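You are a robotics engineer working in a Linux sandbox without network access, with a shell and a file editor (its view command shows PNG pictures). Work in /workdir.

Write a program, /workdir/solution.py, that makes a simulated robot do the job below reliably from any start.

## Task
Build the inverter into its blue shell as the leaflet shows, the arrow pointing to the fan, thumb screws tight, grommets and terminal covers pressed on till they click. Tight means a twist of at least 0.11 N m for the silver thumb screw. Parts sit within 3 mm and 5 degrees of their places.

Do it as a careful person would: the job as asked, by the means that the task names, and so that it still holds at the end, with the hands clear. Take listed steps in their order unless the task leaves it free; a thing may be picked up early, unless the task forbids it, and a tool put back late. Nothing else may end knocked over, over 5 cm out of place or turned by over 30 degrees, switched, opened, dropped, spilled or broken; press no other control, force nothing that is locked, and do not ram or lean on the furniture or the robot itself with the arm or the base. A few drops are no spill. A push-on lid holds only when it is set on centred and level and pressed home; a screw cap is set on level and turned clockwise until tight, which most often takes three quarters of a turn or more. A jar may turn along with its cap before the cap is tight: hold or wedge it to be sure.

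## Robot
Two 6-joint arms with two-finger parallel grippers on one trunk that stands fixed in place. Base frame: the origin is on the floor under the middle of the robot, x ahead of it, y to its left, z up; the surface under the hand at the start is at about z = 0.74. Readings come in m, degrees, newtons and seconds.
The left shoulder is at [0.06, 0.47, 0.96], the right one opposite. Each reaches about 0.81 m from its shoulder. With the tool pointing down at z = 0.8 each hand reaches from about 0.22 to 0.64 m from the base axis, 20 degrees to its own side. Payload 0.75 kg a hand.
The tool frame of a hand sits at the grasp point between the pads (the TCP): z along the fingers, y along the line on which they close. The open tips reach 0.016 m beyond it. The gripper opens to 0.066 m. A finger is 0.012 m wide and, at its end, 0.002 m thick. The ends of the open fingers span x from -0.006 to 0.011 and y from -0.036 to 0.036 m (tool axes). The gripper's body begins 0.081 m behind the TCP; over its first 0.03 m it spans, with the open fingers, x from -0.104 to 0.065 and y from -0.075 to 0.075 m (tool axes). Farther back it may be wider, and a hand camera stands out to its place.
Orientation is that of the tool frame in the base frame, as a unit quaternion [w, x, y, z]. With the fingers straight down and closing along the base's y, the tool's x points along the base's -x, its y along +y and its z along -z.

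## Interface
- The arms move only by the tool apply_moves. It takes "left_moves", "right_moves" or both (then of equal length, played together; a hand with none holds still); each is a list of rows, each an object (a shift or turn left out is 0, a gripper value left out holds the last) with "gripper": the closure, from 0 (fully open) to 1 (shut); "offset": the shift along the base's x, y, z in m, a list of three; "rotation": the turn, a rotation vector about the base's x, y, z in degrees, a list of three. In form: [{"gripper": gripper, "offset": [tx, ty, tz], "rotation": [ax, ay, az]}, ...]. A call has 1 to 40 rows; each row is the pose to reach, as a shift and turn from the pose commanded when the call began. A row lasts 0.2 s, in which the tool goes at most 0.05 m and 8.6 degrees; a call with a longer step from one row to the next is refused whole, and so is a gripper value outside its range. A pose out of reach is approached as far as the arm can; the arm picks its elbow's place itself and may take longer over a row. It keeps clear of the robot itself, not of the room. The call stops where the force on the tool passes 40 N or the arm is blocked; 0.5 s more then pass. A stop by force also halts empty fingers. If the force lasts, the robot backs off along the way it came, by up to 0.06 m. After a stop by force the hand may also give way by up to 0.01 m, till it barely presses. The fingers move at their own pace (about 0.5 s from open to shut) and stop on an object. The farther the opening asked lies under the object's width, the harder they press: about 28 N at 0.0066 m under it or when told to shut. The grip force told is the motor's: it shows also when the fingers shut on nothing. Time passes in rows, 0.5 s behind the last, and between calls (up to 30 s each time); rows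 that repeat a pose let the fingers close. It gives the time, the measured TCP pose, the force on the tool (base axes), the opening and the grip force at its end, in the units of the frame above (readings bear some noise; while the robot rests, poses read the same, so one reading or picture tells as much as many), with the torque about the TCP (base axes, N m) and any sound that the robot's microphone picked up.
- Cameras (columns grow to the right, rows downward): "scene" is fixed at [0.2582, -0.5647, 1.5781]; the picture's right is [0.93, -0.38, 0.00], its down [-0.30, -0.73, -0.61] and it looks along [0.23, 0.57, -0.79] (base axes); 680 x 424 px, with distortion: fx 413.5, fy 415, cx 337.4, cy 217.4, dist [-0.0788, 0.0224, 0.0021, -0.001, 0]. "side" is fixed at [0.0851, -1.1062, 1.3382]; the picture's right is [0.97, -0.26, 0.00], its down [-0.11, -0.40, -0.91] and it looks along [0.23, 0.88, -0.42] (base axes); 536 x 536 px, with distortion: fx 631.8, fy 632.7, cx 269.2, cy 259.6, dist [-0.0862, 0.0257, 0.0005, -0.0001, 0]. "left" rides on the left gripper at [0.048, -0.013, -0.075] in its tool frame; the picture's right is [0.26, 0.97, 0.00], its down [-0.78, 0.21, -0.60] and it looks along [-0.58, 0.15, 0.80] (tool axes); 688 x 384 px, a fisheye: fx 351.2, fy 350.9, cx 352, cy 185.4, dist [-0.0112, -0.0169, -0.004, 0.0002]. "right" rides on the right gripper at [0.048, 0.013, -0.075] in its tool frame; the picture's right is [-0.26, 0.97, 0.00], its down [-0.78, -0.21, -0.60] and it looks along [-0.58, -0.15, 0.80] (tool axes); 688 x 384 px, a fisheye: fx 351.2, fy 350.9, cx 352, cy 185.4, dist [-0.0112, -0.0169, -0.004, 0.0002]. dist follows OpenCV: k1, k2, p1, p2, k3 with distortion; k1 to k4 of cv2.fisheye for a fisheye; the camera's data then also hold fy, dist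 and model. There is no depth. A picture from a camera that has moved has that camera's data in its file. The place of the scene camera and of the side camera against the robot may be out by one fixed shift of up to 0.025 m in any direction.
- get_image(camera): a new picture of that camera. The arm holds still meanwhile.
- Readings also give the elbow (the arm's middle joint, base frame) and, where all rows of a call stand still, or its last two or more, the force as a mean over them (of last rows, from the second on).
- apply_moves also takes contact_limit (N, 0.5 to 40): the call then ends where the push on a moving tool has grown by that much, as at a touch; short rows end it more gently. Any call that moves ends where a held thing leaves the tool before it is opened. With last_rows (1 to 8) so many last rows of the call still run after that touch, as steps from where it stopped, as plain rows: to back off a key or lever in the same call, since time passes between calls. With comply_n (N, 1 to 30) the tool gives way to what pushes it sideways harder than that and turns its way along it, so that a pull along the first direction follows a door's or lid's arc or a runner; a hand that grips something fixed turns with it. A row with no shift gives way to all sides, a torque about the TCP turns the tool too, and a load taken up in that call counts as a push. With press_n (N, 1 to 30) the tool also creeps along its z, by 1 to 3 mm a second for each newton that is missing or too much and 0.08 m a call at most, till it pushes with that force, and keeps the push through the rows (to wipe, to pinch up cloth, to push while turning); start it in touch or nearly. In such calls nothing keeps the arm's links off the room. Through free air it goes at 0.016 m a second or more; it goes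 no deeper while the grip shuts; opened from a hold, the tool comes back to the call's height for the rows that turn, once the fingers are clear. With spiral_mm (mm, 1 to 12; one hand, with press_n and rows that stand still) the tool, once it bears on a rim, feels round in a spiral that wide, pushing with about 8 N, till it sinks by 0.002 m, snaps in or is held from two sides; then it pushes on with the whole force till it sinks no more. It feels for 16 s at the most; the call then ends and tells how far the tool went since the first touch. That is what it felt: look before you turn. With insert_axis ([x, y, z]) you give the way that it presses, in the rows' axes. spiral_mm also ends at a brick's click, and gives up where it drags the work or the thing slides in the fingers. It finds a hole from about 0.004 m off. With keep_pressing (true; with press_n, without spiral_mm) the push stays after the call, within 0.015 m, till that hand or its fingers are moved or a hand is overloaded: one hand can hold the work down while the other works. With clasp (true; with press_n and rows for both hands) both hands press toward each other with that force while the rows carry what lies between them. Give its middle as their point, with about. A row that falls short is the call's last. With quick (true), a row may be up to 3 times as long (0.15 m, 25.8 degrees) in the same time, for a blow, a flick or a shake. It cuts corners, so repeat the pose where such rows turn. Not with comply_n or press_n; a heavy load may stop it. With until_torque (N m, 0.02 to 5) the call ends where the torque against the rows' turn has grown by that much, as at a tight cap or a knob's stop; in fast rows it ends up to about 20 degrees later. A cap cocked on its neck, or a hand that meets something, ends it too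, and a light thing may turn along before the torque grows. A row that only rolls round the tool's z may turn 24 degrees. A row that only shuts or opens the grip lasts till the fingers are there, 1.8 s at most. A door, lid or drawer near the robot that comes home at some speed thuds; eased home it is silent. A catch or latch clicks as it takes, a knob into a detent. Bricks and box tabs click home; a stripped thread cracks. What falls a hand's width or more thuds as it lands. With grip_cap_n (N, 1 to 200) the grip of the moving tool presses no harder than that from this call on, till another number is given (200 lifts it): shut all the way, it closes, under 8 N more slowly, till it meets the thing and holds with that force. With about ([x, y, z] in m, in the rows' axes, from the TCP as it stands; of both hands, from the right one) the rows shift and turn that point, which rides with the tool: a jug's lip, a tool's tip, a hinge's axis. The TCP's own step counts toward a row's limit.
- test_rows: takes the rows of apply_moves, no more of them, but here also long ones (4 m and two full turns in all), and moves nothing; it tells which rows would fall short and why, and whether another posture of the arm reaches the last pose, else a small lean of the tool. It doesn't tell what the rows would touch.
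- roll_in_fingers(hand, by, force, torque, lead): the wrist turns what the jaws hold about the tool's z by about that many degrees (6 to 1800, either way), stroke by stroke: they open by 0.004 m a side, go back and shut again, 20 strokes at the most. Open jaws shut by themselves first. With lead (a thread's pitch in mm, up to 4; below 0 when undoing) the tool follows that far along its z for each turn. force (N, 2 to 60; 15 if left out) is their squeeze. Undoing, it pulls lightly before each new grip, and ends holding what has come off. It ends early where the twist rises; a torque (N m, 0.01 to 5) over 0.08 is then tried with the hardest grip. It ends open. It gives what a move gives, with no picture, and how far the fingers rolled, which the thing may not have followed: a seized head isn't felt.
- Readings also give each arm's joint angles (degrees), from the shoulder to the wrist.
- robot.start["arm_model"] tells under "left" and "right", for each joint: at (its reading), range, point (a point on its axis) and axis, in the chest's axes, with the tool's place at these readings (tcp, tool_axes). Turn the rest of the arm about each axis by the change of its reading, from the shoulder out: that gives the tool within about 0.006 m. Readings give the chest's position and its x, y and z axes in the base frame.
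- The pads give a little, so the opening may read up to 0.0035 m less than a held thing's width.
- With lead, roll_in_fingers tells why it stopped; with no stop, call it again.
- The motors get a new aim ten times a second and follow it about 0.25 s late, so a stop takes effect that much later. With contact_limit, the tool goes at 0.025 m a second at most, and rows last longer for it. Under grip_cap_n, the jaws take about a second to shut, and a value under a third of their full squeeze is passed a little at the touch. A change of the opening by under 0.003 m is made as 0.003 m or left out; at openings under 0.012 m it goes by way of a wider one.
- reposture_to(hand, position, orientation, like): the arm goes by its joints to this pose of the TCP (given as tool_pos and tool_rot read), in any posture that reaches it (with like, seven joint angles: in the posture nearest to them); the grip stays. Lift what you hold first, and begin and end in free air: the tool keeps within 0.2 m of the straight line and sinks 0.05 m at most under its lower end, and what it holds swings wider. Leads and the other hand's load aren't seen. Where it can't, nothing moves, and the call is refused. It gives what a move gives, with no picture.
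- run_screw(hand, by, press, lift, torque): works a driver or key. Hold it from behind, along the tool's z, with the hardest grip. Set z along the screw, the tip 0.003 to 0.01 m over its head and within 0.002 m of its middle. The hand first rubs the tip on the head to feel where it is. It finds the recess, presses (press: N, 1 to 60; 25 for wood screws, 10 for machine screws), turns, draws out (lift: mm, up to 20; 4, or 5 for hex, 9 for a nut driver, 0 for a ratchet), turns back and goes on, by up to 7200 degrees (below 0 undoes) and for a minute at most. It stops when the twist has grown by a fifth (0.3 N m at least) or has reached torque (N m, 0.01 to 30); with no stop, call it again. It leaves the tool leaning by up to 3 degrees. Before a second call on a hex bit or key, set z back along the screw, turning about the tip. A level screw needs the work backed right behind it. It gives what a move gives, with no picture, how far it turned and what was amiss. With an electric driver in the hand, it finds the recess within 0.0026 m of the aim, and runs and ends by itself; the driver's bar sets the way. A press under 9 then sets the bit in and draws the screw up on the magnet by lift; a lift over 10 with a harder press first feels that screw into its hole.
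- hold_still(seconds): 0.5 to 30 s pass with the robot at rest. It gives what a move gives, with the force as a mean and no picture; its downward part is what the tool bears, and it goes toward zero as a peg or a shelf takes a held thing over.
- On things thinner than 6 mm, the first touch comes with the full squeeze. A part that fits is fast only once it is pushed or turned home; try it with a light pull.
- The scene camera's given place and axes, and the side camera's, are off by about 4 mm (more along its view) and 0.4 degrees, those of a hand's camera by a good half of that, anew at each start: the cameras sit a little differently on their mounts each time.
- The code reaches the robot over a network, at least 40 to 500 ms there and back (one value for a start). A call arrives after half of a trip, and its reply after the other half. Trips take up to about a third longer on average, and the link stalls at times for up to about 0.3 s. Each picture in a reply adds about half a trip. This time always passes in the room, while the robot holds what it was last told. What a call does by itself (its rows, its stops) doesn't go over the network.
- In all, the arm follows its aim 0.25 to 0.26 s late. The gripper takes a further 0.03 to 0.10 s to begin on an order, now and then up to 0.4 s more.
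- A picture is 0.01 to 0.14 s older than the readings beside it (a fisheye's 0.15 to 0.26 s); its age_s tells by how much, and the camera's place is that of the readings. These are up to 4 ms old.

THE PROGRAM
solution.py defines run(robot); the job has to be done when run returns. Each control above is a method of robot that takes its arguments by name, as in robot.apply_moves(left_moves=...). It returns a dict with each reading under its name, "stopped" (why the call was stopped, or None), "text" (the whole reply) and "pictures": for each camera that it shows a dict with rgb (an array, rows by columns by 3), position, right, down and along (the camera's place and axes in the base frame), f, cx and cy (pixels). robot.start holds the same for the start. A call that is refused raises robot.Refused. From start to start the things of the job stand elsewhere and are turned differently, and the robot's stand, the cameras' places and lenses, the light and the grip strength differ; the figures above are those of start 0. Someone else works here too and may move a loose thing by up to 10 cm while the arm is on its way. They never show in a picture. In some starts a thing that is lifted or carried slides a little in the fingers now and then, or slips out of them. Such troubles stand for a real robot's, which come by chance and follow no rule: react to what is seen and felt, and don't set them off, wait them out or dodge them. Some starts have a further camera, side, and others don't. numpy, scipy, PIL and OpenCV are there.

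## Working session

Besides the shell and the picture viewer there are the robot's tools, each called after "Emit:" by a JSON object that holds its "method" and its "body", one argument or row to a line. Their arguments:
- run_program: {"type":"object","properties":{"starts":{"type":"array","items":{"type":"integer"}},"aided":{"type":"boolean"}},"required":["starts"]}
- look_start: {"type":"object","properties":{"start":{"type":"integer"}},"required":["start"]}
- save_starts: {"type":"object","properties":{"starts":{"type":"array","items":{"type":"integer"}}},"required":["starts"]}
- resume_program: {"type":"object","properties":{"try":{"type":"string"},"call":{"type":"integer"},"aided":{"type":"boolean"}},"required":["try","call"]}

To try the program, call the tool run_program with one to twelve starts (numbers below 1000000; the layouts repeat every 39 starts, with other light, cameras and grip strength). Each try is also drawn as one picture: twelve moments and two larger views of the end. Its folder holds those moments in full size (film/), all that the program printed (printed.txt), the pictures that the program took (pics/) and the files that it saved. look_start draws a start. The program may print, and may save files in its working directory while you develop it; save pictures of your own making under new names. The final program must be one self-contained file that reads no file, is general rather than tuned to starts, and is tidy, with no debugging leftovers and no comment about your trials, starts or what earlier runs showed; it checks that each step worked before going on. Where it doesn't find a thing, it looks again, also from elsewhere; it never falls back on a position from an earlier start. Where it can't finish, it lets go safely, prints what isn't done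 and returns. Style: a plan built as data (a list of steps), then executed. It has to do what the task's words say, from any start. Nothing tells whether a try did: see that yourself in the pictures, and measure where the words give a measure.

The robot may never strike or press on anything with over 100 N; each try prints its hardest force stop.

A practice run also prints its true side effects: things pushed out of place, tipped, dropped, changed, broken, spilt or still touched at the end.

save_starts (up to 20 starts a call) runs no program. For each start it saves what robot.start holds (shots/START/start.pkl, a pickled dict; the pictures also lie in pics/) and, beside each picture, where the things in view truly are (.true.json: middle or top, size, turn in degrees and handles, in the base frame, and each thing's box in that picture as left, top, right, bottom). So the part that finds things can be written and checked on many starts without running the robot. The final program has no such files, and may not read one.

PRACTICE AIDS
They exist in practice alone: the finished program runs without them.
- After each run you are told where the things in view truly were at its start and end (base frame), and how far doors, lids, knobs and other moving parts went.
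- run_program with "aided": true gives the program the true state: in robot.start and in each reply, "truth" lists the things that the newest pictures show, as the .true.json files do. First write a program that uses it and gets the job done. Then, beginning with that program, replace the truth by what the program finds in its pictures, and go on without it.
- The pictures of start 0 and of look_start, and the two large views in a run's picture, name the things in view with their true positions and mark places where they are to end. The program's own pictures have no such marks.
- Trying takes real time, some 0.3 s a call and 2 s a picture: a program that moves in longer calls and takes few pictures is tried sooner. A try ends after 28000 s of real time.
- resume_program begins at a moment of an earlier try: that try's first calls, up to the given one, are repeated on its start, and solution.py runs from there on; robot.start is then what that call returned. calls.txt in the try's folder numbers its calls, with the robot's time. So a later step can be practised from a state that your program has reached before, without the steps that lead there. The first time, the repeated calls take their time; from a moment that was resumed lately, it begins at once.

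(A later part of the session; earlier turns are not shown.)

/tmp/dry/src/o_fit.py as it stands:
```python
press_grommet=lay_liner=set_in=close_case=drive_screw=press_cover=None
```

```bash
cd /workdir; cat tb.sh; for d in runs/047_*; do echo "## ${d#runs/047_start}: $(grep STEP $d/log.txt | awk '{printf "%s:%s ", substr($2,1,3), $NF}')"; grep TROUBLE $d/log.txt | sed -E "s/ *TROUBLE \(.(the )?//; s/.,\) @ /@/; s/ < /</g" | cut -c1-95 | sort | uniq -c | sort -rn | head -7; done
```

```text
#!/bin/bash
# tb.sh RUN : troubles per start
for d in /workdir/runs/$1_start*; do echo "## $(basename $d) $(grep STEP $d/log.txt | awk '{printf "%s:%s ", substr($2,1,3), $NF}')"
grep -nE "TROUBLE|FAILED" $d/log.txt | grep -v "torque grew\|no place to look" | sed -E "s/: the force on the tool.*one/ F/; s/; the commanded pose is now the measured one//; s/ < _run_code.*//" | sed -E "s/ +TROUBLE \(['\"](the |there is )?/ /; s/['\"],\) @ / @/; s/(play|steer|glide|carry_out|run|__enter__|<module>)( < |$)//g; s/ < /</g" | cut -c1-${W:-105} | awk '{k=$0; sub(/^[0-9]+:/,"",k); if(k==p){printf " +%s",substr($0,1,index($0,":")-1)}else{printf "\n%s",$0}; p=k} END{print ""}' | grep .; done
## 101: gro:836 lin:889 cir:977 the:1154 fan:1214 out:1279 upp:1400 thu:2691 red:2784 bla:2882 
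      2 right hand was stopped in row 13 (right hand): the torque grew by the amount asked; the command
      2 fingers did not shut on the thumb screw@take_head<tighten<carry_out<run<<module><_run_code
      1 thumb screw is not in its hole@tighten<carry_out<run<<module><_run_code<_run_module_as_main
      1 left hand was stopped in row 3 (left hand): the torque grew by the amount asked; the commanded 
      1 left hand was stopped in row 12 (left hand): the torque grew by the amount asked; the commanded
      1 left hand was stopped in row 11 (left hand): the torque grew by the amount asked; the commanded
      1 circuit board is not where it was@sight<close_in<pick<fetch<carry_out<run
## 103: gro:759 lin:804 cir:911 the:1042 fan:1142 out:1230 the:2055 the:2673 the:3210 the:3749 the:4288 
     33 thermal pad is nowhere to be seen@find_lost<carry_out<carry_out<run<<module><_run_code
      5 there is no place to look from@look_at<look_at<look_at<review<carry_out<run
      1 upper shell's holes are off the posts@true_lid<carry_out<run<<module><_run_code<_run_module_as_
      1 thermal pad is not to be seen in its place@confirm<check_fit<review<carry_out<run<<module>
## 104: gro:918 lin:975 cir:1076 the:1137 fan:1203 out:1310 upp:1802 thu:3042 red:3182 bla:3291 
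      3 left hand was stopped in row 13 (left hand): the torque grew by the amount asked; the commanded
      2 right hand was stopped in row 3 (right hand): the force on the tool passed its limit at 40 N (t
      1 upper shell does not go in@work_in<insert<set_in<carry_out<run<<module><_run_code<_run_module_a
      1 thumb screw is not where it was@sight<close_in<pick<fetch<carry_out<run
      1 there is no way to bring the thumb screw@fetch<carry_out<run<<module><_run_code<_run_module_as_
      1 right hand was stopped in row 4 (right hand): the force on the tool passed its limit at 40 N (t
      1 left hand was stopped in row 4 (left hand): the force on the tool passed its limit at 40 N (the
## 107: gro:678 lin:765 cir:841 the:936 fan:1024 out:1314 upp:1556 thu:2778 red:2859 bla:2948 
      2 left hand was stopped in row 13 (left hand): the torque grew by the amount asked; the commanded
      2 left hand was stopped in row 11 (left hand): the torque grew by the amount asked; the commanded
      1 outlet end does not go in@work_in<insert<slide_in<carry_out<run<<module><_run_code<_run_module_
      1 left hand was stopped in row 5 (left hand): the force on the tool passed its limit at 40 N (the
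      1 left hand was stopped in row 4 (left hand): the force on the tool passed its limit at 40 N (the
## 114: gro:771 lin:821 cir:880 the:964 fan:1044 out:1162 upp:1470 thu:2674 red:2761 bla:2848 
      1 right hand was stopped in row 2 (right hand): the torque grew by the amount asked; the commande
      1 right hand was stopped in row 14 (right hand): the torque grew by the amount asked; the command
      1 right hand was stopped in row 13 (right hand): the torque grew by the amount asked; the command
      1 left hand was stopped in row 12 (left hand): the torque grew by the amount asked; the commanded
      1 left hand was stopped in row 11 (left hand): the torque grew by the amount asked; the commanded
## 115: gro:860 lin:913 cir:1069 the:1200 fan:1275 out:1393 the:2237 the:2907 the:3493 the:4079 
     29 thermal pad is nowhere to be seen@find_lost<carry_out<carry_out<run<<module><_run_code
      4 there is no place to look from@look_at<look_at<look_at<review<carry_out<run
      1 upper shell does not sit right@check_fit<true_lid<carry_out<run<<module><_run_code<_run_module_
      1 thermal pad is not to be seen in its place@confirm<check_fit<review<carry_out<run<<module>
      1 left hand was stopped in row 4 (left hand): the force on the tool passed its limit at 40 N (the
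      1 a place is out of the left arm's reach@reach<push<press<push_on<carry_out<run
## 82: gro:702 lin:749 cir:947 the:1073 fan:1160 out:1284 upp:1470 thu:2698 red:2780 bla:3332 
      3 left hand was stopped in row 12 (left hand): the torque grew by the amount asked; the commanded
      2 there is no way to bring the thumb screw@fetch<carry_out<run<<module><_run_code<_run_module_as_
      1 thumb screw is not where it was@sight<close_in<pick<shift_part<set_aside<stand_case<carry_out
      1 there is no way to bring the black cover@fetch<carry_out<run<<module><_run_code<_run_module_as_
      1 right hand was stopped in row 9 (right hand): the torque grew by the amount asked; the commande
      1 right hand was stopped in row 19 (right hand): the held thing left the tool; the commanded pose
      1 case is not where it was@approach<push_on<carry_out<run<<module><_run_code
## 84: gro:880 lin:930 cir:1417 the:1909 fan:2395 out:2508 the:2987 upp:3125 thu:4234 
     25 hole for the thumb screw is not to be seen@aim<work_in<insert<put_down<shift_part<set_aside<sta
     22 hole for the thumb screw is not to be seen@aim<work_in<insert<put_down<put_back<clear_away
      2 left hand was stopped in row 15 (left hand): the torque grew by the amount asked; the commanded
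      1 left hand was stopped in row 6 (left hand): the torque grew by the amount asked; the commanded 
      1 left hand was stopped in row 11 (left hand): the torque grew by the amount asked; the commanded
## 88: gro:1732 lin:2956 cir:3955 
     16 lower shell is nowhere to be seen@find_lost<carry_out<run<<module><_run_code<_run_module_as_mai
      3 case is not where it was@locate_case<carry_out<run<<module><_run_code<_run_module_as_main
      2 left hand was stopped in row 4 (left hand): the force on the tool passed its limit at 40 N (the
      2 case is not where it was@approach<push_on<carry_out<run<<module><_run_code
      1 lower shell has left the fingers@check_load<approach<insert<put_down<put_back<clear_away
      1 liner has left the fingers@check_load<approach<insert<put_down<put_back<clear_away
      1 left hand was stopped in row 6 (left hand): the force on the tool passed its limit at 48 N (the
## 91: gro:1142 lin:1209 cir:1271 the:1623 fan:1687 out:2191 the:3229 the:4003 
     17 thermal pad is nowhere to be seen@find_lost<carry_out<carry_out<run<<module><_run_code
      2 there is no place to look from@look_at<look_at<look_at<review<carry_out<run
      1 upper shell's holes are off the posts@true_lid<carry_out<run<<module><_run_code<_run_module_as_
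      1 thermal pad is not to be seen in its place@confirm<check_fit<review<carry_out<run<<module>
      1 outlet end is not where it was@sight<close_in<pick<fetch<carry_out<run
      1 outlet end does not go in@work_in<insert<slide_in<carry_out<run<<module><_run_code<_run_module_
      1 outlet end does not go in@work_in<insert<put_down<put_back<clear_away<carry_out
## 95: gro:1500 lin:1635 cir:1727 the:1865 fan:1947 out:2049 upp:2233 thu:3330 red:3413 bla:3513 
      6 there is no way to bring the thumb screw@fetch<carry_out<run<<module><_run_code<_run_module_as_
      2 right hand was stopped in row 14 (right hand): the torque grew by the amount asked; the command
      1 left hand was stopped in row 11 (left hand): the torque grew by the amount asked; the commanded
      1 grommet is nowhere to be seen@put_down<shift_part<set_aside<stand_case<carry_out<run
      1 circuit board is not where it was@sight<close_in<pick<fetch<carry_out<run
## 99: gro:842 lin:886 cir:1047 the:1089 fan:1149 out:1238 the:1964 the:2605 the:3161 the:3718 the:4275 
     33 thermal pad is nowhere to be seen@find_lost<carry_out<carry_out<run<<module><_run_code
      5 there is no place to look from@look_at<look_at<look_at<review<carry_out<run
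      1 upper shell's holes are not to be seen@lid_offsets<true_lid<carry_out<run<<module><_run_code<_r
      1 upper shell does not sit right@check_fit<true_lid<carry_out<run<<module><_run_code<_run_module_
      1 thermal pad is not to be seen in its place@confirm<check_fit<review<carry_out<run<<module>
      1 grommet is not where it was@sight<close_in<pick<fetch<carry_out<run
```

```bash
cd /workdir && cat ln.sh; for s in 103 115 91 99; do echo "#### $s"; awk '/bring up to seat/{f=1} f{print} /review/{if(f) exit}' runs/047_start$s/log.txt | grep -v -E "^ o[0-9]|CHECK|^ s n" | cut -c1-135 | head -42; done
```

```text
#!/bin/bash
# ln.sh RUN_startS from to : terse log by line numbers
sed -n "$2,$3p" runs/$1/log.txt | grep -v "${V:-^ o\|^ s \|CHECKP\|plan$\|  match\|  fit\|  search}" | sed -E 's/ +/ /g; s/\[ /[/g; s/\. / /g; s/\.\]/]/g; s/ c=[0-9]+ cpu=[0-9]+//; s/== t=/@/; s/ < (carry_out|run|<module>).*//; s/: the force on the tool.*one//; s/; the commanded pose is now the measured one//; s/\.0 t/ t/g; s/the thumb screw//; s/-0 /0 /g; s/TRUEOFF/TO/' | cut -c1-${W:-170} | grep -v "${X:-^$}"
#### 103
== t=1254 c=658 cpu=169 bring up to seat [462.8  40.7 770.1] q [ 44.2  56.8  49.   29.1  55.3 121.4]
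  entered 0.029 [ 0.  -0.6 31.3 -0.1 -0.3  0.3] F [ 1.9  0.3 -2.4] gap 41.5
  sunk True [ 0.5 -1.1  3.6 -0.5  2.  -0. ] F [-6.4 -7.2 -4.5] gap 41.5
  entered 0 [-0.7 -0.   0.3 -0.4  0.1  0.1] F [ 8.1  8.6 -3. ] gap 41.5
  sunk True [-0.3 -0.3  0.3 -0.4  0.   0.2] F [ 8.1  8.6 -3. ] gap 41.5
  result up True [-1.  -1.   0.2  0.8 -0.3  0.9] TRUEOFF[1.1 0.9 0.6] y-1 t0
  bore [-0.6 -0.6] expected [-1.  -0.4] a8 d138
  bore [-0.8 -0.6] expected [-1.  -0.1] a8 d141
== t=1328 c=702 cpu=175 take up[462.  41. 791.] y-88 t0 right tilt 30 w 41.6 q [ 44.1  56.9  48.7  29.7  55.7 121.2]
  shut 41.5 [-0.3 -0.4  0.6  0.   0.1 -0.2] up[462.  42. 791.] y-88 t0 true[462.  45. 791.] y92.0 t0
  bore [-0.4 -0.4] expected [-0.5  0.1] a8 d139
  bore [-1.2 -1.4] expected [-0.5 -0.3] a7 d140
== t=1362 c=718 cpu=178 take up[462.  42. 791.] y-88 t0 right tilt 30 w 41.6 q [ 44.2  56.9  48.8  29.5  55.4 121.5]
  shut 41.5 [-0.4  0.3 -0.6  0.5  0.2  0.3] up[463.  41. 791.] y-88 t0 true[462.  44. 791.] y92.0 t0
  bore [0. 0.] expected [0.1 0.6] a8 d140
  bore [-0.2 -1.6] expected [0.2 0.3] a8 d138
== t=1400 c=737 cpu=181 take up[462.  41. 791.] y-88 t0 right tilt 30 w 41.6 q [ 44.2  56.6  49.3  29.5  55.2 121.6]
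  shut 41.8 [-0.8 -0.5  0.6  0.4 -0.2 -0.2] up[461.  41. 792.] y-87 t2 true[463.  44. 791.] y92.0 t0
  bore [1.4 0.6] expected [1.4 0.4] a8 d138
  bore [ 2.2 -1.2] expected [ 2.4 -1.3] a8 d140
== t=1442 c=759 cpu=185 take up[462.  39. 791.] y-88 t0 right tilt 30 w 41.6 q [ 44.1  56.3  49.8  29.5  55.  121.4]
  shut 41.5 [ 1.  -0.2  1.  -0.1  0.2  0.5] up[463.  39. 791.] y-88 t0 true[462.  42. 791.] y92.0 t0
  bore [ 0.2 -0.8] expected [ 0.2 -1.1] a7 d140
  bore [-0.4 -2. ] expected [ 0.6 -1.1] a8 d137
== t=1480 c=779 cpu=187 take up[461.  41. 791.] y-88 t0 right tilt 30 w 41.6 q [ 44.2  56.5  49.4  29.5  55.2 121.4]
  shut 41.5 [-0.1  0.   0.5 -0.1  0.   0. ] up[462.  40. 791.] y-88 t0 true[461.  43. 791.] y93.0 t0
   TROUBLE ("the upper shell's holes are off the posts",) @ true_lid < carry_out < run < <module> < _run_code < _run_module_as_main
  located low[463.  41. 770.] y92 t0 -> low[462.  41. 770.] y92 t0 true[462.  44. 769.] y93.0 t0
== t=1506 c=793 cpu=190 plan
== t=1506 c=793 cpu=191 review pad
#### 115
== t=1551 c=799 cpu=175 bring up to seat [510.1  99.6 770.1] q [  48.8   46.4   69.4  -33.4   56.3 -101.2]
   !! 1553.3 stopped in row 4 (left hand): the force on the tool passed its limit at 40 N (the readings are from after the stop); the c
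   TROUBLE ('the left hand was stopped in row 4 (left hand): the force on the tool passed its limit at 40 N (the readings are from afte
  entered 0.029 [ 0.9  1.8 28.9  0.4  0.3 -0.1] F [-3.6  4.7 -6.2] gap 41.5
  rub 2 from 28.4 [ 1.1 -1.2 19.1 -0.3 -0.3 -0.1] F [-1.6  0.3 -1.6] gap 41.5
  sunk True [-4.2  1.5  5.6  0.5 -0.9 -0.1] F [ 1.5  0.7 -5.4] gap 41.5
  entered 0 [-0.7  1.1  0.9  1.1  0.1  0.1] F [ 5.8 -6.  -2.5] gap 41.5
  sunk True [-0.5  1.   1.1  1.  -0.6  0.1] F [ 5.8 -6.  -2.5] gap 41.5
  result up True [-2.1  1.8  0.7 -0.9 -0.8 -0.6] TRUEOFF[ 3.9 -0.9  1.6] y0 t1
   TROUBLE ('the upper shell does not sit right',) @ check_fit < true_lid < carry_out < run < <module> < _run_code < _run_module_as_mai
  located low[509. 102. 770.] y13 t0 -> low[508. 102. 770.] y13 t0 true[505. 106. 769.] y13.0 t0
== t=1640 c=848 cpu=182 plan
== t=1640 c=848 cpu=183 review pad
#### 91
== t=2221 c=956 cpu=230 bring up to seat [462.7  18.4 770.4] q [ 46.   50.7  61.6  20.7  46.7 129.7]
  entered 0.029 [ 1.3  0.3 26.1 -0.6 -0.3 -0.3] F [ 1.4  2.1 -5.1] gap 41.6
  sunk True [ 2.4 -1.2  2.9 -0.2 -0.5  0.1] F [-6.1 -6.9 -6.9] gap 41.6
  entered 0 [-0.9  0.6  0.7  0.1 -0.  -0.2] F [-1.9 -1.  -3.5] gap 41.6
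  sunk True [-0.8  0.7  0.7  0.1 -0.  -0.2] F [-1.9 -1.  -3.5] gap 41.6
  result up True [-1.5  0.7 -0.  -0.1 -0.  -0.2] TRUEOFF[ 1.1 -0.9  0.6] y0 t0
  bore [-1.6  0.8] expected [-1.5  0.9] a9 d139
  bore [-1.4  0.2] expected [-1.4  0.3] a8 d140
== t=2298 c=994 cpu=236 take up[463.  20. 791.] y-97 t0 right tilt 30 w 41.6 q [ 46.   50.9  61.3  20.8  46.6 129.8]
  shut 41.6 [-0.4 -0.1  0.5 -0.2  0.4  0.3] up[463.  20. 792.] y-97 t0 true[464.  18. 791.] y82.0 t0
  bore [-0.2 -1.8] expected [0.1 0. ] a8 d137
  bore [2.8 2.8] expected [ 0.3 -0.5] a8 d140
== t=2341 c=1012 cpu=239 take up[463.  17. 792.] y-96 t0 right tilt 30 w 41.6 q [ 45.5  50.9  61.5  21.6  47.4 127.5]
  shut 41.6 [-0.7 -0.9  0.1 -0.2 -0.1  0. ] up[461.  19. 792.] y-97 t1 true[463.  17. 791.] y82.0 t0
  bore [-0.2 -0.6] expected [-0.5 -0.2] a8 d138
  bore [-0.4 -1. ] expected [-0.3 -1.4] a8 d141
== t=2391 c=1034 cpu=242 take up[462.  19. 791.] y-97 t0 right tilt 30 w 41.6 q [ 46.   50.6  62.   21.   46.5 129.6]
  shut 41.6 [-1.5  0.4 -0.5  0.4  0.  -0. ] up[462.  19. 792.] y-97 t0 true[462.  17. 791.] y82.0 t0
  bore [ 0.8 -0.6] expected [ 0.9 -0.3] a8 d138
  bore [ 0.2 -1.8] expected [ 0.9 -0.4] a8 d137
== t=2449 c=1061 cpu=244 take up[461.  18. 792.] y-98 t0 right tilt 30 w 41.6 q [ 46.   50.4  62.5  21.   46.1 129.7]
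  shut 41.6 [-0.7 -0.1 -0.1  0.1  0.3  0.5] up[462.  18. 792.] y-97 t0 true[462.  16. 791.] y82.0 t0
  bore [ 1.4 -0.4] expected [1.5 0.1] a9 d139
  bore [ 1.  -1.4] expected [ 1.8 -0.9] a7 d138
== t=2504 c=1087 cpu=247 take up[461.  17. 792.] y-98 t0 right tilt 30 w 41.6 q [ 46.   50.2  62.7  20.9  45.9 129.7]
  shut 41.6 [-0.2  0.4 -0.1 -0.   0.  -0.1] up[462.  17. 792.] y-97 t0 true[462.  15. 791.] y82.0 t0
   TROUBLE ("the upper shell's holes are off the posts",) @ true_lid < carry_out < run < <module> < _run_code < _run_module_as_main
  located low[463.  19. 770.] y83 t0 -> low[463.  19. 770.] y83 t0 true[463.  17. 769.] y82.0 t0
== t=2546 c=1107 cpu=250 plan
== t=2546 c=1107 cpu=251 review pad
#### 99
== t=1264 c=659 cpu=185 bring up to seat [390.5  80.8 770.3] q [ 53.8  50.9  60.3  18.2  43.8 -27.9]
  entered 0.029 [-0.8  1.1 27.5  0.   0.4  0.2] F [-4.3 -7.  -3.3] gap 41.6
  rub 2 from 26.9 [-5.9  0.3 15.7  0.3  1.2  0.1] F [-2.3 -5.2 -1.2] gap 41.6
  sunk True [-3.6 -0.5  4.4 -1.1  1.9  0.1] F [-0.4 -2.2 -3.1] gap 41.6
  entered 0 [-0.2 -0.1  0.7  0.5  0.3  0.1] F [-0.9 -0.7 -4.7] gap 41.6
  sunk True [-0.3 -0.1  0.8  0.5  0.4  0.1] F [-0.9 -0.7 -4.7] gap 41.6
  result up True [-0.3  0.   0.3  0.4  0.6  0.1] TRUEOFF[3.9 1.  1.6] y0 t1
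  bore [1.8 0.4] expected [-4.  -0.6] a9 d139
  bore [2.  0.2] expected [-4.1 -0.3] a6 d138
== t=1332 c=701 cpu=190 take up[390.  79. 791.] y75 t0 right tilt -30 w 41.6 q [ 54.1  50.2  61.6  17.6  42.3 -27. ]
  shut 41.6 [-0.4 -0.2  0.1  0.1 -0.3  0.1] up[390.  79. 791.] y75 t0 true[394.  83. 792.] y-105.0 t1
  bore [1.2 0.2] expected [-4.6 -0.6] a10 d140
   TROUBLE ("the upper shell's holes are not to be seen",) @ lid_offsets < true_lid < carry_out < run < <module> < _run_code < _run_mod
  located low[390.  81. 770.] y75 t0 -> low[390.  81. 770.] y75 t0 true[394.  79. 769.] y75.0 t0
  result up True [ 4.6  0.1  1.7 -0.8  0.6  0.1] TRUEOFF[4.8 1.3 1.6] y0 t1
   TROUBLE ('the upper shell does not sit right',) @ check_fit < true_lid < carry_out < run < <module> < _run_code < _run_module_as_mai
  located low[390.  81. 770.] y75 t0 -> low[390.  81. 770.] y75 t0 true[394.  79. 769.] y75.0 t0
== t=1396 c=730 cpu=198 plan
== t=1396 c=730 cpu=200 review pad
```

```bash
cd /workdir && ls && wc -l src/*.py && cat v/dr2.txt | cut -c1-220 | tail -60
```

```text
__pycache__
build.py
ck.py
dbg.py
dev.py
dr.sh
dry.py
ed.py
edg.py
exp
lay.py
lg.sh
ln.sh
m.py
mk.sh
mock.py
mont.py
old
pics
prof.py
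r1.py
r2.py
r3.py
r4.py
r5.py
r6.py
rs.py
runs
sc.sh
sc1.py
sc2.py
sc3.py
sc4.py
sc5.py
see.py
shots
solution.py
src
st.py
st2.py
start0
t1.py
t2.py
t3.py
t4.py
t5.py
t6.py
t7.py
t8.py
t9.py
tab.py
tb.sh
tr.py
truthpose.py
v
why.py
zoom.py
   129 src/a_geom.py
   127 src/b_model.py
   130 src/c_view.py
   141 src/d_fit.py
   273 src/e_parts.py
    58 src/f_arm.py
   170 src/g_world.py
   273 src/h_arm.py
   208 src/i_cell.py
   158 src/j_find.py
   157 src/k_survey.py
   261 src/l_ways.py
   178 src/m_stance.py
   438 src/n_skill.py
   293 src/o_fit.py
    59 src/p_plan.py
    84 src/q_run.py
  3137 total
0 191 43s worst=1.4 groL groL [sheL/-90] groR [sheL/90] groL linL cirL [covR] <dragL 0.42,0.00/90> theL-15 fanR [endR] outL-20 uppR-15 scrR55 scrR45:1.4,0.6 [scrR] scrR45 [scrR] scrR45 redR45 blaR-45
3 188 48s worst=1.0 groL <dragR 0.47,0.04/30> groR [scrR] [sheL/90] [groL] groL [groR] groL linL cirL-30 theL-15 fanR [endR] outL-20 uppR15 scrR55 scrR55 [scrL] scrL55 [scrL] scrL45 redR-45 blaR45
1 235 61s worst=1.7 groL groL [sheL/150] groR [sheL/90] groL:1.7,0.0 linL cirL [padL] theL fanR [endR] outL-20 uppR15 [scrL] scrL45 [scrR] scrR45 [scrR] scrR45 [scrL] scrL45 redR-45 blaR-45
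5 198 60s worst=1.3 groL groL [sheL/-150] groL [covR] [sheL/90] groR linL cirL-15 [scrR] <dragL 0.43,-0.04/105> [padL] theL-30 fanR10 outR20:0.6,1.3 uppR15 scrR45 scrR55 scrR55:0.4,1.2 [scrL*] [scrL] scrL45 redR35:0.4,1.
7 239 354s worst=0.9 groR groL [sheR/0] [groL] groL [groL] groL linL cirL15 <dragR 0.41,-0.08/120> [padL] theR-15 fanR10 outR20 uppR scrR55 [scrL] scrL45 [scrL] scrL45 [scrR*] [scrR] scrR45 redR35 blaR-45
2 235 360s worst=1.0 groL <dragL 0.51,0.00/105> groR [scrL] [sheL/180] groL groL linL [scrR>strip] [sheL/90] cirL-15 theL fanR [endR] outL-20 uppR30 scrL20 scrR55 [scrL] scrL55 [scrL] scrL45 redR-50 blaR-50:1.0,0.6
8 192 133s worst=1.4 [scrR*] groR groL [sheL/-90] groL [sheL/180] groL linL [scrR>strip] [sheL/90] cirL-15 theL fanR [endR] outL-20 uppR30 scrL20 scrR55:1.3,1.0 [scrL] scrL55 [scrR] scrR45 redR35:0.4,1.4 blaR-45
12 244 161s worst=1.1 [scrL] [scrL] groR groR [groL] groL [sheR/75] [groR] groR linL cirL30 <dragL 0.41,-0.02/105> [padL] theL-15 fanR20 outR30 uppR15 scrL55 scrR55 scrR55 [scrL] scrL45 redR35:0.4,1.1 blaR-45
9 257 152s worst=1.0 [scrR] groR groL [groR] groR [sheL/0] [groR] groL linL cirL15 <dragR 0.41,-0.06/120> theL-30 fanR10 outR20 uppR scrR55 scrR55:1.0,1.0 [scrL] scrL45 [scrR*] scrR45 redR35 blaR-45
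14 244 138s worst=1.0 groR [sheR/-60] groR [scrR] [sheR/180] groR [groL] groR [sheR/90] linL cirL-30 <dragR 0.43,-0.06/105> [padL] theL-30 fanR10 outR20 uppR scrR55 [scrL] scrL45 [scrR*] [scrL] scrR55 [scrL*] scrL45 redR
11 257 109s worst=1.6 groL [sheL/-120] groL [sheL/90] groR groL linL cirL15 theL fanR [endR] outL-20 uppR30 scrR55:1.6,1.0 [scrR] scrR45 [scrR] scrR45 [scrL*] [scrL] scrL55 redR-45 blaR45
15 244 133s worst=0.9 groL groR [sheL/75] groL [groR] groL linL cirL15 [scrR] <dragL 0.41,-0.02/105> [padL] theL-15 fanR20 outR30 uppR15 scrR45 scrR45 [scrR] scrR45 [scrR] scrL55 redR-45 blaR-45
22 192 93s worst=1.0 groL groL [sheL/90] groL groR linL cirL <dragL 0.42,0.00/90> theL15 fanR [endR] outL-20 uppR15 scrR45 scrR55 [scrR] scrR45 [scrR] scrR45 redR-45 blaR-50
16 215 140s worst=1.1 [covR] groL [groR] groR [sheR/-90] [groL] groL [groR] groR linL [sheL/90] cirL <dragL 0.39,-0.04/105> [padL] theL-15 fanR20 outR20 uppR [scrL] scrL45 [scrR] scrR45 [scrR] scrR45 [scrR*] [scrR] scrR4
23 223 129s worst=0.9 groL groR [sheR/75] groR [sheR/105] [groL] groL linL [sheR/90] cirL15 <dragL 0.45,-0.04/105> [padL] theL-30 fanR20 outR30 uppR15 scrR55 [scrL] scrL45 [scrR] scrR45 [scrL] scrL45 redR-45 blaR-45
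18 222 130s worst=1.0 groR groL [groL] [sheL/0] groL [sheL/45] groR linL cirL-15 <dragL 0.45,-0.04/105> theL-30 fanR20 outR30 uppR15 scrR55 [scrR] scrR45 SR20 [scrR] scrR45 redR35:0.4,1.0 blaR-45
24 243 139s worst=1.3 [covR] groL groL [scrL] [sheL/90] [groL] groL [groL] groL linL cirL theL fanR [endR] outL-20 uppR-15 scrR45 scrL45:1.3,0.6 [scrL] scrL45 [scrR] scrR45 redR45 blaR-55
20 227 153s worst=1.1 [scrR] [scrL>strip] groR groL groR [sheR/0] [groL] groL linL cirL-15 <dragR 0.40,-0.06/105> theL-30 fanR20 outR20 uppR scrR20 scrR55 [scrL] scrL45 [scrL*] [scrL] scrR55 redR45 blaR35:0.4,1.1
31 192 165s worst=1.3 [covR] groR groL [sheL/-90] [groL] groL [sheL/90] [groR] groL linL cirL [scrR] <dragL 0.43,-0.04/105> theL-30 fanR10 outR20:0.6,1.3 uppR15 scrR55 scrL55 [scrR] scrR45 [scrR*] [scrL] scrL45 redR45 bl
27 237 220s worst=1.0 [groL] groL [groR] groR [groR] groR [scrL] [scrL>strip] [sheR/90] [groL] groL linL cirL15 <dragL 0.36,-0.06/90> theL-15 fanR outR20 uppR scrR20 [scrL] scrL45 [scrR] scrR45 [scrR*] scrR55 redR45 blaR
32 221 147s worst=2.7 [scrR*] groR [sheR/-120] groR [groL] groL [sheL/0] [groR] groL linL cirL [covR] <dragR 0.43,-0.04/105> theL-30 fanR10 outR20:0.2,1.3 uppR15 scrL55 scrR55 [scrR] scrR55 [scrR] scrR45 redR35:0.4,1.0 b
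28 241 127s worst=1.4 [scrL] groR groL groL [sheL/90] [groL] groL linL cirL-15 theL fanR [endR] outL-20 uppR15 scrR55 scrL55:1.2,0.9 [scrL] scrL45 [scrR*] scrR55:1.3,1.0 redR35:0.4,1.4 blaR-50
33 240 130s worst=1.0 groL groL [sheL/-105] groL [scrR] [sheL/30] groR linL cirL [padL] theL fanR [endR] outL30 uppR30 scrR55 scrR45 scrL55 <dragL 0.44,0.08/105> scrL45 redR-45 blaR-45
30 241 124s worst=1.2 groR groR [groR] groR [sheR/165] [groL] groL linL15:1.1,1.2 [scrL] [scrL] [sheR/-165] cirL30 <dragR 0.43,-0.06/105> theL-30 fanR20 outR20 uppR scrR45 scrL45 [scrL] scrR55 [scrL*] [scrL] scrL45 redR-
34 166 78s worst=4.4 groL [sheL/-90] groR [sheL/-15] groL [sheL/45] [groR] groL linL cirL-15 [scrL>strip] <dragL 0.46,0.00/90> theL15 fanR-10 [endR] outL-10 uppR30 scrR20 scrR55:0.4,1.3 scrR55:0.4,1.1 scrL55:1.9,1.1 redR
35 199 88s worst=1.4 [scrL*] [scrR*] groR groL [sheL/-60] groL [sheL/-120] [groR] groR linL [sheL/150] cirL [scrR>strip] [covR] <dragL 0.43,-0.04/105> [padL] theL-30 fanR10 outR20:0.6,1.3 uppR15 scrL20 scrL55:1.4,1.0 [sc
38 200 77s worst=1.0 groR groL [sheR/-135] groR [sheR/-60] [groL] groL [sheR/-90] linL [sheL/90] cirL <dragL 0.41,0.04/90> theL fanR [endR] outL-20 uppR30 scrR55 scrL55 [scrL*] scrR55:0.4,1.0 [scrR*] [scrL] scrL55 redR-4
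```

```bash
cd /workdir && cat src/o_fit.py
```

```text
# ---------------------------------------------------------------- building parts in

LINER_LEAN = shift(y=-0.034) @ turn(X, 6) @ shift(y=0.034)  # leaves room for a finger between the liner and the wall
GRIP_PUSH, POKE_PUSH = 25, 60  # N, as asked for; a part slips in the fingers beyond the first
LID_HOLE = Face(2.6, 0, hole=True)
HEAD = shift(z=0.01) @ turn(X, 180)
STROKE, LAST_STROKE = 280, 100  # degrees
FIRM, TIGHT = 0.05, 0.125  # N m: the rise of the twist that ends a stroke, and what a screw must bear
PITCH = 0.5 * MM


def set_in(berth):
    berth.insert()
    berth.let_go()


def slide_in(berth):
    """There is little room for the fingers to open beside the board."""
    berth.insert()
    berth.let_go(berth.leg.grasp.width + 8)


def check_fit(berth):
    """A part that does not sit right counts as loose again."""
    berth.confirm()
    if not berth.home:
        berth.thing.seat = None
        raise Trouble("the %s does not sit right" % berth.thing.name)


def review(cell, thing):
    """Check once more on a part that lies loose in its seat."""
    thing.loosen(thing.leeway([3, 3, 0], [0, 0, 4]))
    thing.berth.arm = cell.look_at(thing.middle, 0.17, thing).arm
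    check_fit(thing.berth)


def lay_liner(berth):
    berth.lean = LINER_LEAN
    berth.approach()
    berth.enter(berth.entry.heights[0])
    berth.arm.glide(berth.goal(0), pace=0.003, free=False)
    berth.rub(1, 2)
    berth.let_go(5)


def check_liner(berth):
    berth.cell.look_at(berth.thing.middle, 0.2, berth.thing)
    berth.confirm()
    berth.thing.watched = False


def lid_offsets(cell):
    """How far the upper shell's holes lie off their posts at two opposite corners, in the case's axes."""
    case, offsets = cell.one(LOWER), []
    for a in (1, -1):
        for b in (a, -a, a):
            post = shift(a * 0.101, b * 0.0375, 0.0609)
            with suppress(Blind):
                view = cell.look_at((case.pose @ post)[:3, 3], 0.14, cell.one(UPPER))
                fit = fit_shape(view, LID_HOLE, case.pose @ post, doubt([2, 2, 0.01], 0.01), (10, 6, 4, 2, 2))
                if fit.cover > 0.7:
                    offsets.append(-find_bore(view, fit.T, (case.pose @ post)[:3, 3]))
                    break
        else:
            raise Trouble("the upper shell's holes are not to be seen")
    return np.array(offsets)


def true_lid(berth):
    """Shift the upper shell until its holes are over the posts. From here on, both shells are measured as one."""
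    cell, lid, case = berth.cell, berth.thing, berth.cell.one(LOWER)
    check_fit(berth)
    for allowed in (0.7, 0.8, 1.0, 1.2, 1.6):
        offsets = lid_offsets(cell)
        off = np.r_[offsets.mean(axis=0), 0, 0, (offsets[0] - offsets[1])[1] / 0.202]
        lid.put(case, untwist(off) @ berth.place, doubt([0.3, 0.3, 0.2], [0.3, 0.1, 0.15]))
        if np.linalg.norm(offsets, axis=1).max() < allowed * MM:
            break
        arm, grasp = berth.arm, berth.leg.grasp
        close_in(cell, berth.leg._replace(pick=lid.pose))
        try:
            lid.T = untwist(off) @ berth.place
            arm.settle(case.pose @ shift(z=0.001) @ berth.place, grasped(berth.leg), (0.3, 0.3, 1.0, 1.5, 0.4, 0.2), tries=12)
            arm.relax()
        finally:
            arm.grip(grasp.opening)
            arm.draw_back(0.035)
            lid.put(case, berth.place, lid.play())
    else:
        lid.seat = None
        raise Trouble("the upper shell's holes are off the posts")
    lid.put(case, lid.T, doubt(0, 0))
    case.shape = joined([case, lid])
    for thing in cell.riders(cell.one(BOARD)) + [lid]:
        thing.watched = False


# ---- push fits

@contextmanager
def steadied(berth, T, gap):
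    """Have the other hand hold the case if a push from the tool pose T would slide it. Yields how to brace it."""
    cell, helper, case = berth.cell, berth.arm.partner, berth.cell.one(LOWER)
    if not berth.entry.level:
        yield lambda force: None
        return
    if (grasp := steadying(cell, berth.arm, T, gap)[1]) is None:
        raise NoWay("the %s hand cannot hold the case" % helper.side)
    close_in(cell, Leg(case, helper, grasp, case.pose, None, None))
    try:
        hold = helper.lead(helper.q, 0)
        yield lambda force: helper.play([hold + helper.yielding(0.8 * force * berth.axis - min(force, 10) * Z, PINCH)] * 2)
    finally:
        helper.relax()
        helper.grip(grasp.opening)
        helper.draw_back(0.04)


def press(berth, home, point, most, brace, highest=np.inf):
    """Push a point of the tool towards where it is in the pose `home`, harder and harder, until the part clicks.

    Tells whether it got below the height `highest`; if a light push does not do that, no harder one is tried.
    A part that gets far beyond its place has missed it.
    """
    arm, axis, lowest = berth.arm, berth.axis, -0.011

    def height():
        return axis @ (apply(arm.tool.pose, point) - apply(home, point))

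    def push(force, rows):
        aim = arm.lead(arm.reach(pose(height() * axis) @ home), 0) + arm.yielding(-force * axis, point)
        arm.play(aim + arm.tremor(pose(point), 0.5 * MM, rows))

    with suppress(Stopped):
        for force in (8, *range(15, most + 1, 5)):
            brace(force)
            push(force, 4)
            astray = height() < lowest or force > 8 and height() > highest
            if arm.clicked or arm.partner.clicked or astray or norm(arm.force) > 35:
                break
        for share in (0.5, 0):
            push(share * force, 0)
            brace(share * force)
    berth.clicked = arm.clicked or arm.partner.clicked
    return berth.clicked or lowest < height() < highest


def push_on(berth):
    """Line a part up, and push it on as far as the grip can."""
    berth.approach()
    if not berth.entry.level:
        berth.touch_down()
    berth.arm.clicked = berth.arm.partner.clicked = False
    with steadied(berth, berth.goal(0), berth.opening) as brace:
        for _ in range(2):
            berth.work_in()
            if press(berth, berth.goal(0), berth.lead[:3, 3], GRIP_PUSH, brace, berth.entry.depth + 0.0025):
                berth.release()
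                break
            berth.back_out()
        else:
            raise Trouble("the %s does not go in" % berth.thing.name)
    berth.arm.draw_back(0.035)


def poke(berth):
    """Press on a part's end with the shut fingertips."""
    cell, thing = berth.cell, berth.thing
    places, ways = thing.kind.alike(berth.place), thing.kind.pokes
    costs = reach_costs(cell, ways, berth.host.pose @ places)
    costs[:, 1 - cell.arms.index(berth.arm)] += np.inf if berth.entry.level else 1
    vetted = set()
    while (best := np.unravel_index(costs.argmin(), costs.shape)) not in vetted:
        vetted.add(best)
        at, way = berth.host.pose @ places[best[0]], ways[best[2]]
        costs[best] += crowding(way, at, cell.scenery([thing]), 0.02 * berth.axis)
        if berth.entry.level and np.isfinite(costs[best]):
            costs[best] += steadying(cell, berth.arm, at @ way.T, 0)[0] / 2
    k, side, way = best
    arm, home = cell.arms[side], places[k] @ ways[way].T
    spot = inv(ways[way].T) @ shift(z=thing.kind.shape.high[2])

    def goal(short):
        return pose((berth.off[2] + short) * berth.axis) @ berth.host.pose @ home

    berth.arm, arm.busy = arm, True
    cell.travel(arm, goal(0.012) @ shift(z=-0.02), 0)
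    with steadied(berth, goal(0), 0) as brace:
        cell.observe(arm, thing)
        arm.glide(goal(0.006), pace=0.012)
        cell.observe(arm, thing)
        arm.settle(goal(0) @ spot, spot, (1, 1, 1.2, 3, 3, 9), SHORT, tries=5)
        arm.advance(spot, SHORT + MM)
        press(berth, berth.host.pose @ home, spot[:3, 3], POKE_PUSH, brace)
        arm.glide(pose(0.015 * berth.axis) @ arm.tool.pose, pace=0.006, free=False)
    thing.loosen(doubt([0, 0, 4], 0))
    arm.spoilt += [] if berth.clicked else [goal(0)]
    arm.unload()
    arm.draw_back(0.03)
    arm.grip(30)


def press_home(berth):
    """A part is home once it has clicked, or if three of the hardest pushes have left it in its place."""
    for _ in range(3):
        if not berth.clicked:
            berth.confirm()
            poke(berth)
    if berth.clicked:
        berth.thing.put(berth.host, berth.place, doubt(0.3, [1, 1, 0]))
        berth.cell.observe(berth.arm)
    else:
        berth.confirm()
        if not berth.home:
            raise Trouble("the %s has not clicked" % berth.thing.name)


# ---- screws

def wind(arm, angle):
    """Turn what the fingers hold clockwise, pressing down lightly. Tells whether it grew firm on the way."""
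    start = arm.lead(arm.q, 0) + arm.yielding(-2 * Z, PINCH)
    arm.play([start])
    with suppress(Stopped):
        arm.play([start + arm.clockwise * angle] * 3, until_torque=FIRM)
    arm.relax()
    return not arm.aim_known


def bears_twist(arm):
    """Have the wrist try what the fingers hold with the full twist. Tells whether it stood that."""
    arm.read(arm.robot.roll_in_fingers(hand=arm.side, by=120, force=30, torque=TIGHT, lead=PITCH / MM))
    arm.lose_aim()
    return "rose to the torque" in arm.reply["text"]


def take_head(berth, angle):
    """Wind the open hand back for a stroke, centre it on the screw and shut it. Returns how far it may turn."""
    arm = berth.arm
    arm.regain_aim()
    arm.play([np.r_[arm.aim[:5], -arm.chain.sense * angle / 2]] * 2)
    berth.cell.observe(arm)
    arm.settle(twirl(berth, arm.tool.pose) @ HEAD, HEAD, (0.7, 0.8, 0.8, 1.2, 1.2, 10), tries=6)
    arm.grip(0)
    if not holds(arm, TWIRL):
        raise Trouble("the fingers did not shut on the thumb screw")
    return angle / 2 - arm.chain.sense * arm.q[5]


def twirl(berth, like):
    """The tool's pose on the head of a screw in its post, turned about the vertical like another pose."""
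    return pose(berth.thing.pose[:3, 3]) @ turn(Z, heading(like[:3, 0])) @ TWIRL.T


def stand_screw(berth):
    """Put a screw into its post, down to the thread."""
    berth.approach()
    berth.touch_down()
    berth.work_in()
    berth.let_go()


def tighten(berth):
    """Turn a screw, stroke by stroke, until it feels firm and then bears the full twist."""
    cell, screw, firm = berth.cell, berth.thing, False
    poses = spins(pose(screw.pose[:3, 3]), 6) @ TWIRL.T @ shift(z=-0.035)
    costs = np.array([np.minimum(effort(arm, poses), NEVER) + np.isnan(arm.joints_for_all(poses)[:, 0]) for arm in cell.arms])
    side, k = np.unravel_index(costs.argmin(), costs.shape)
    arm = berth.arm = cell.arms[side]
    over = arm.reach(poses[k])
    cell.travel(arm, arm.pose_at(np.r_[over[:5], -arm.chain.sense * STROKE / 2]), TWIRL.opening)
    for short in (0.014, 0.002):
        view = cell.observe(arm, screw)
        if screw not in view.fits and berth.find_hole(view) is not None:
            screw.lose()
            raise Trouble("the thumb screw is not in its hole")
        arm.glide(twirl(berth, arm.tool.pose) @ shift(z=-short), pace=0.006)
    try:
        for _ in range(18):
            angle = take_head(berth, LAST_STROKE if firm else STROKE)
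            if firm and bears_twist(arm):
                return
            firm = not firm and wind(arm, angle)
            arm.grip(TWIRL.opening)
            screw.T = screw.T @ shift(z=-np.clip(berth.off[2], 0, PITCH * angle / 360))
            screw.loosen(doubt([0.25, 0.25, 0.15], 0))
    finally:
        arm.grip(TWIRL.opening)
        arm.draw_back(0.035)
    raise Trouble("the thumb screw does not get tight")
```

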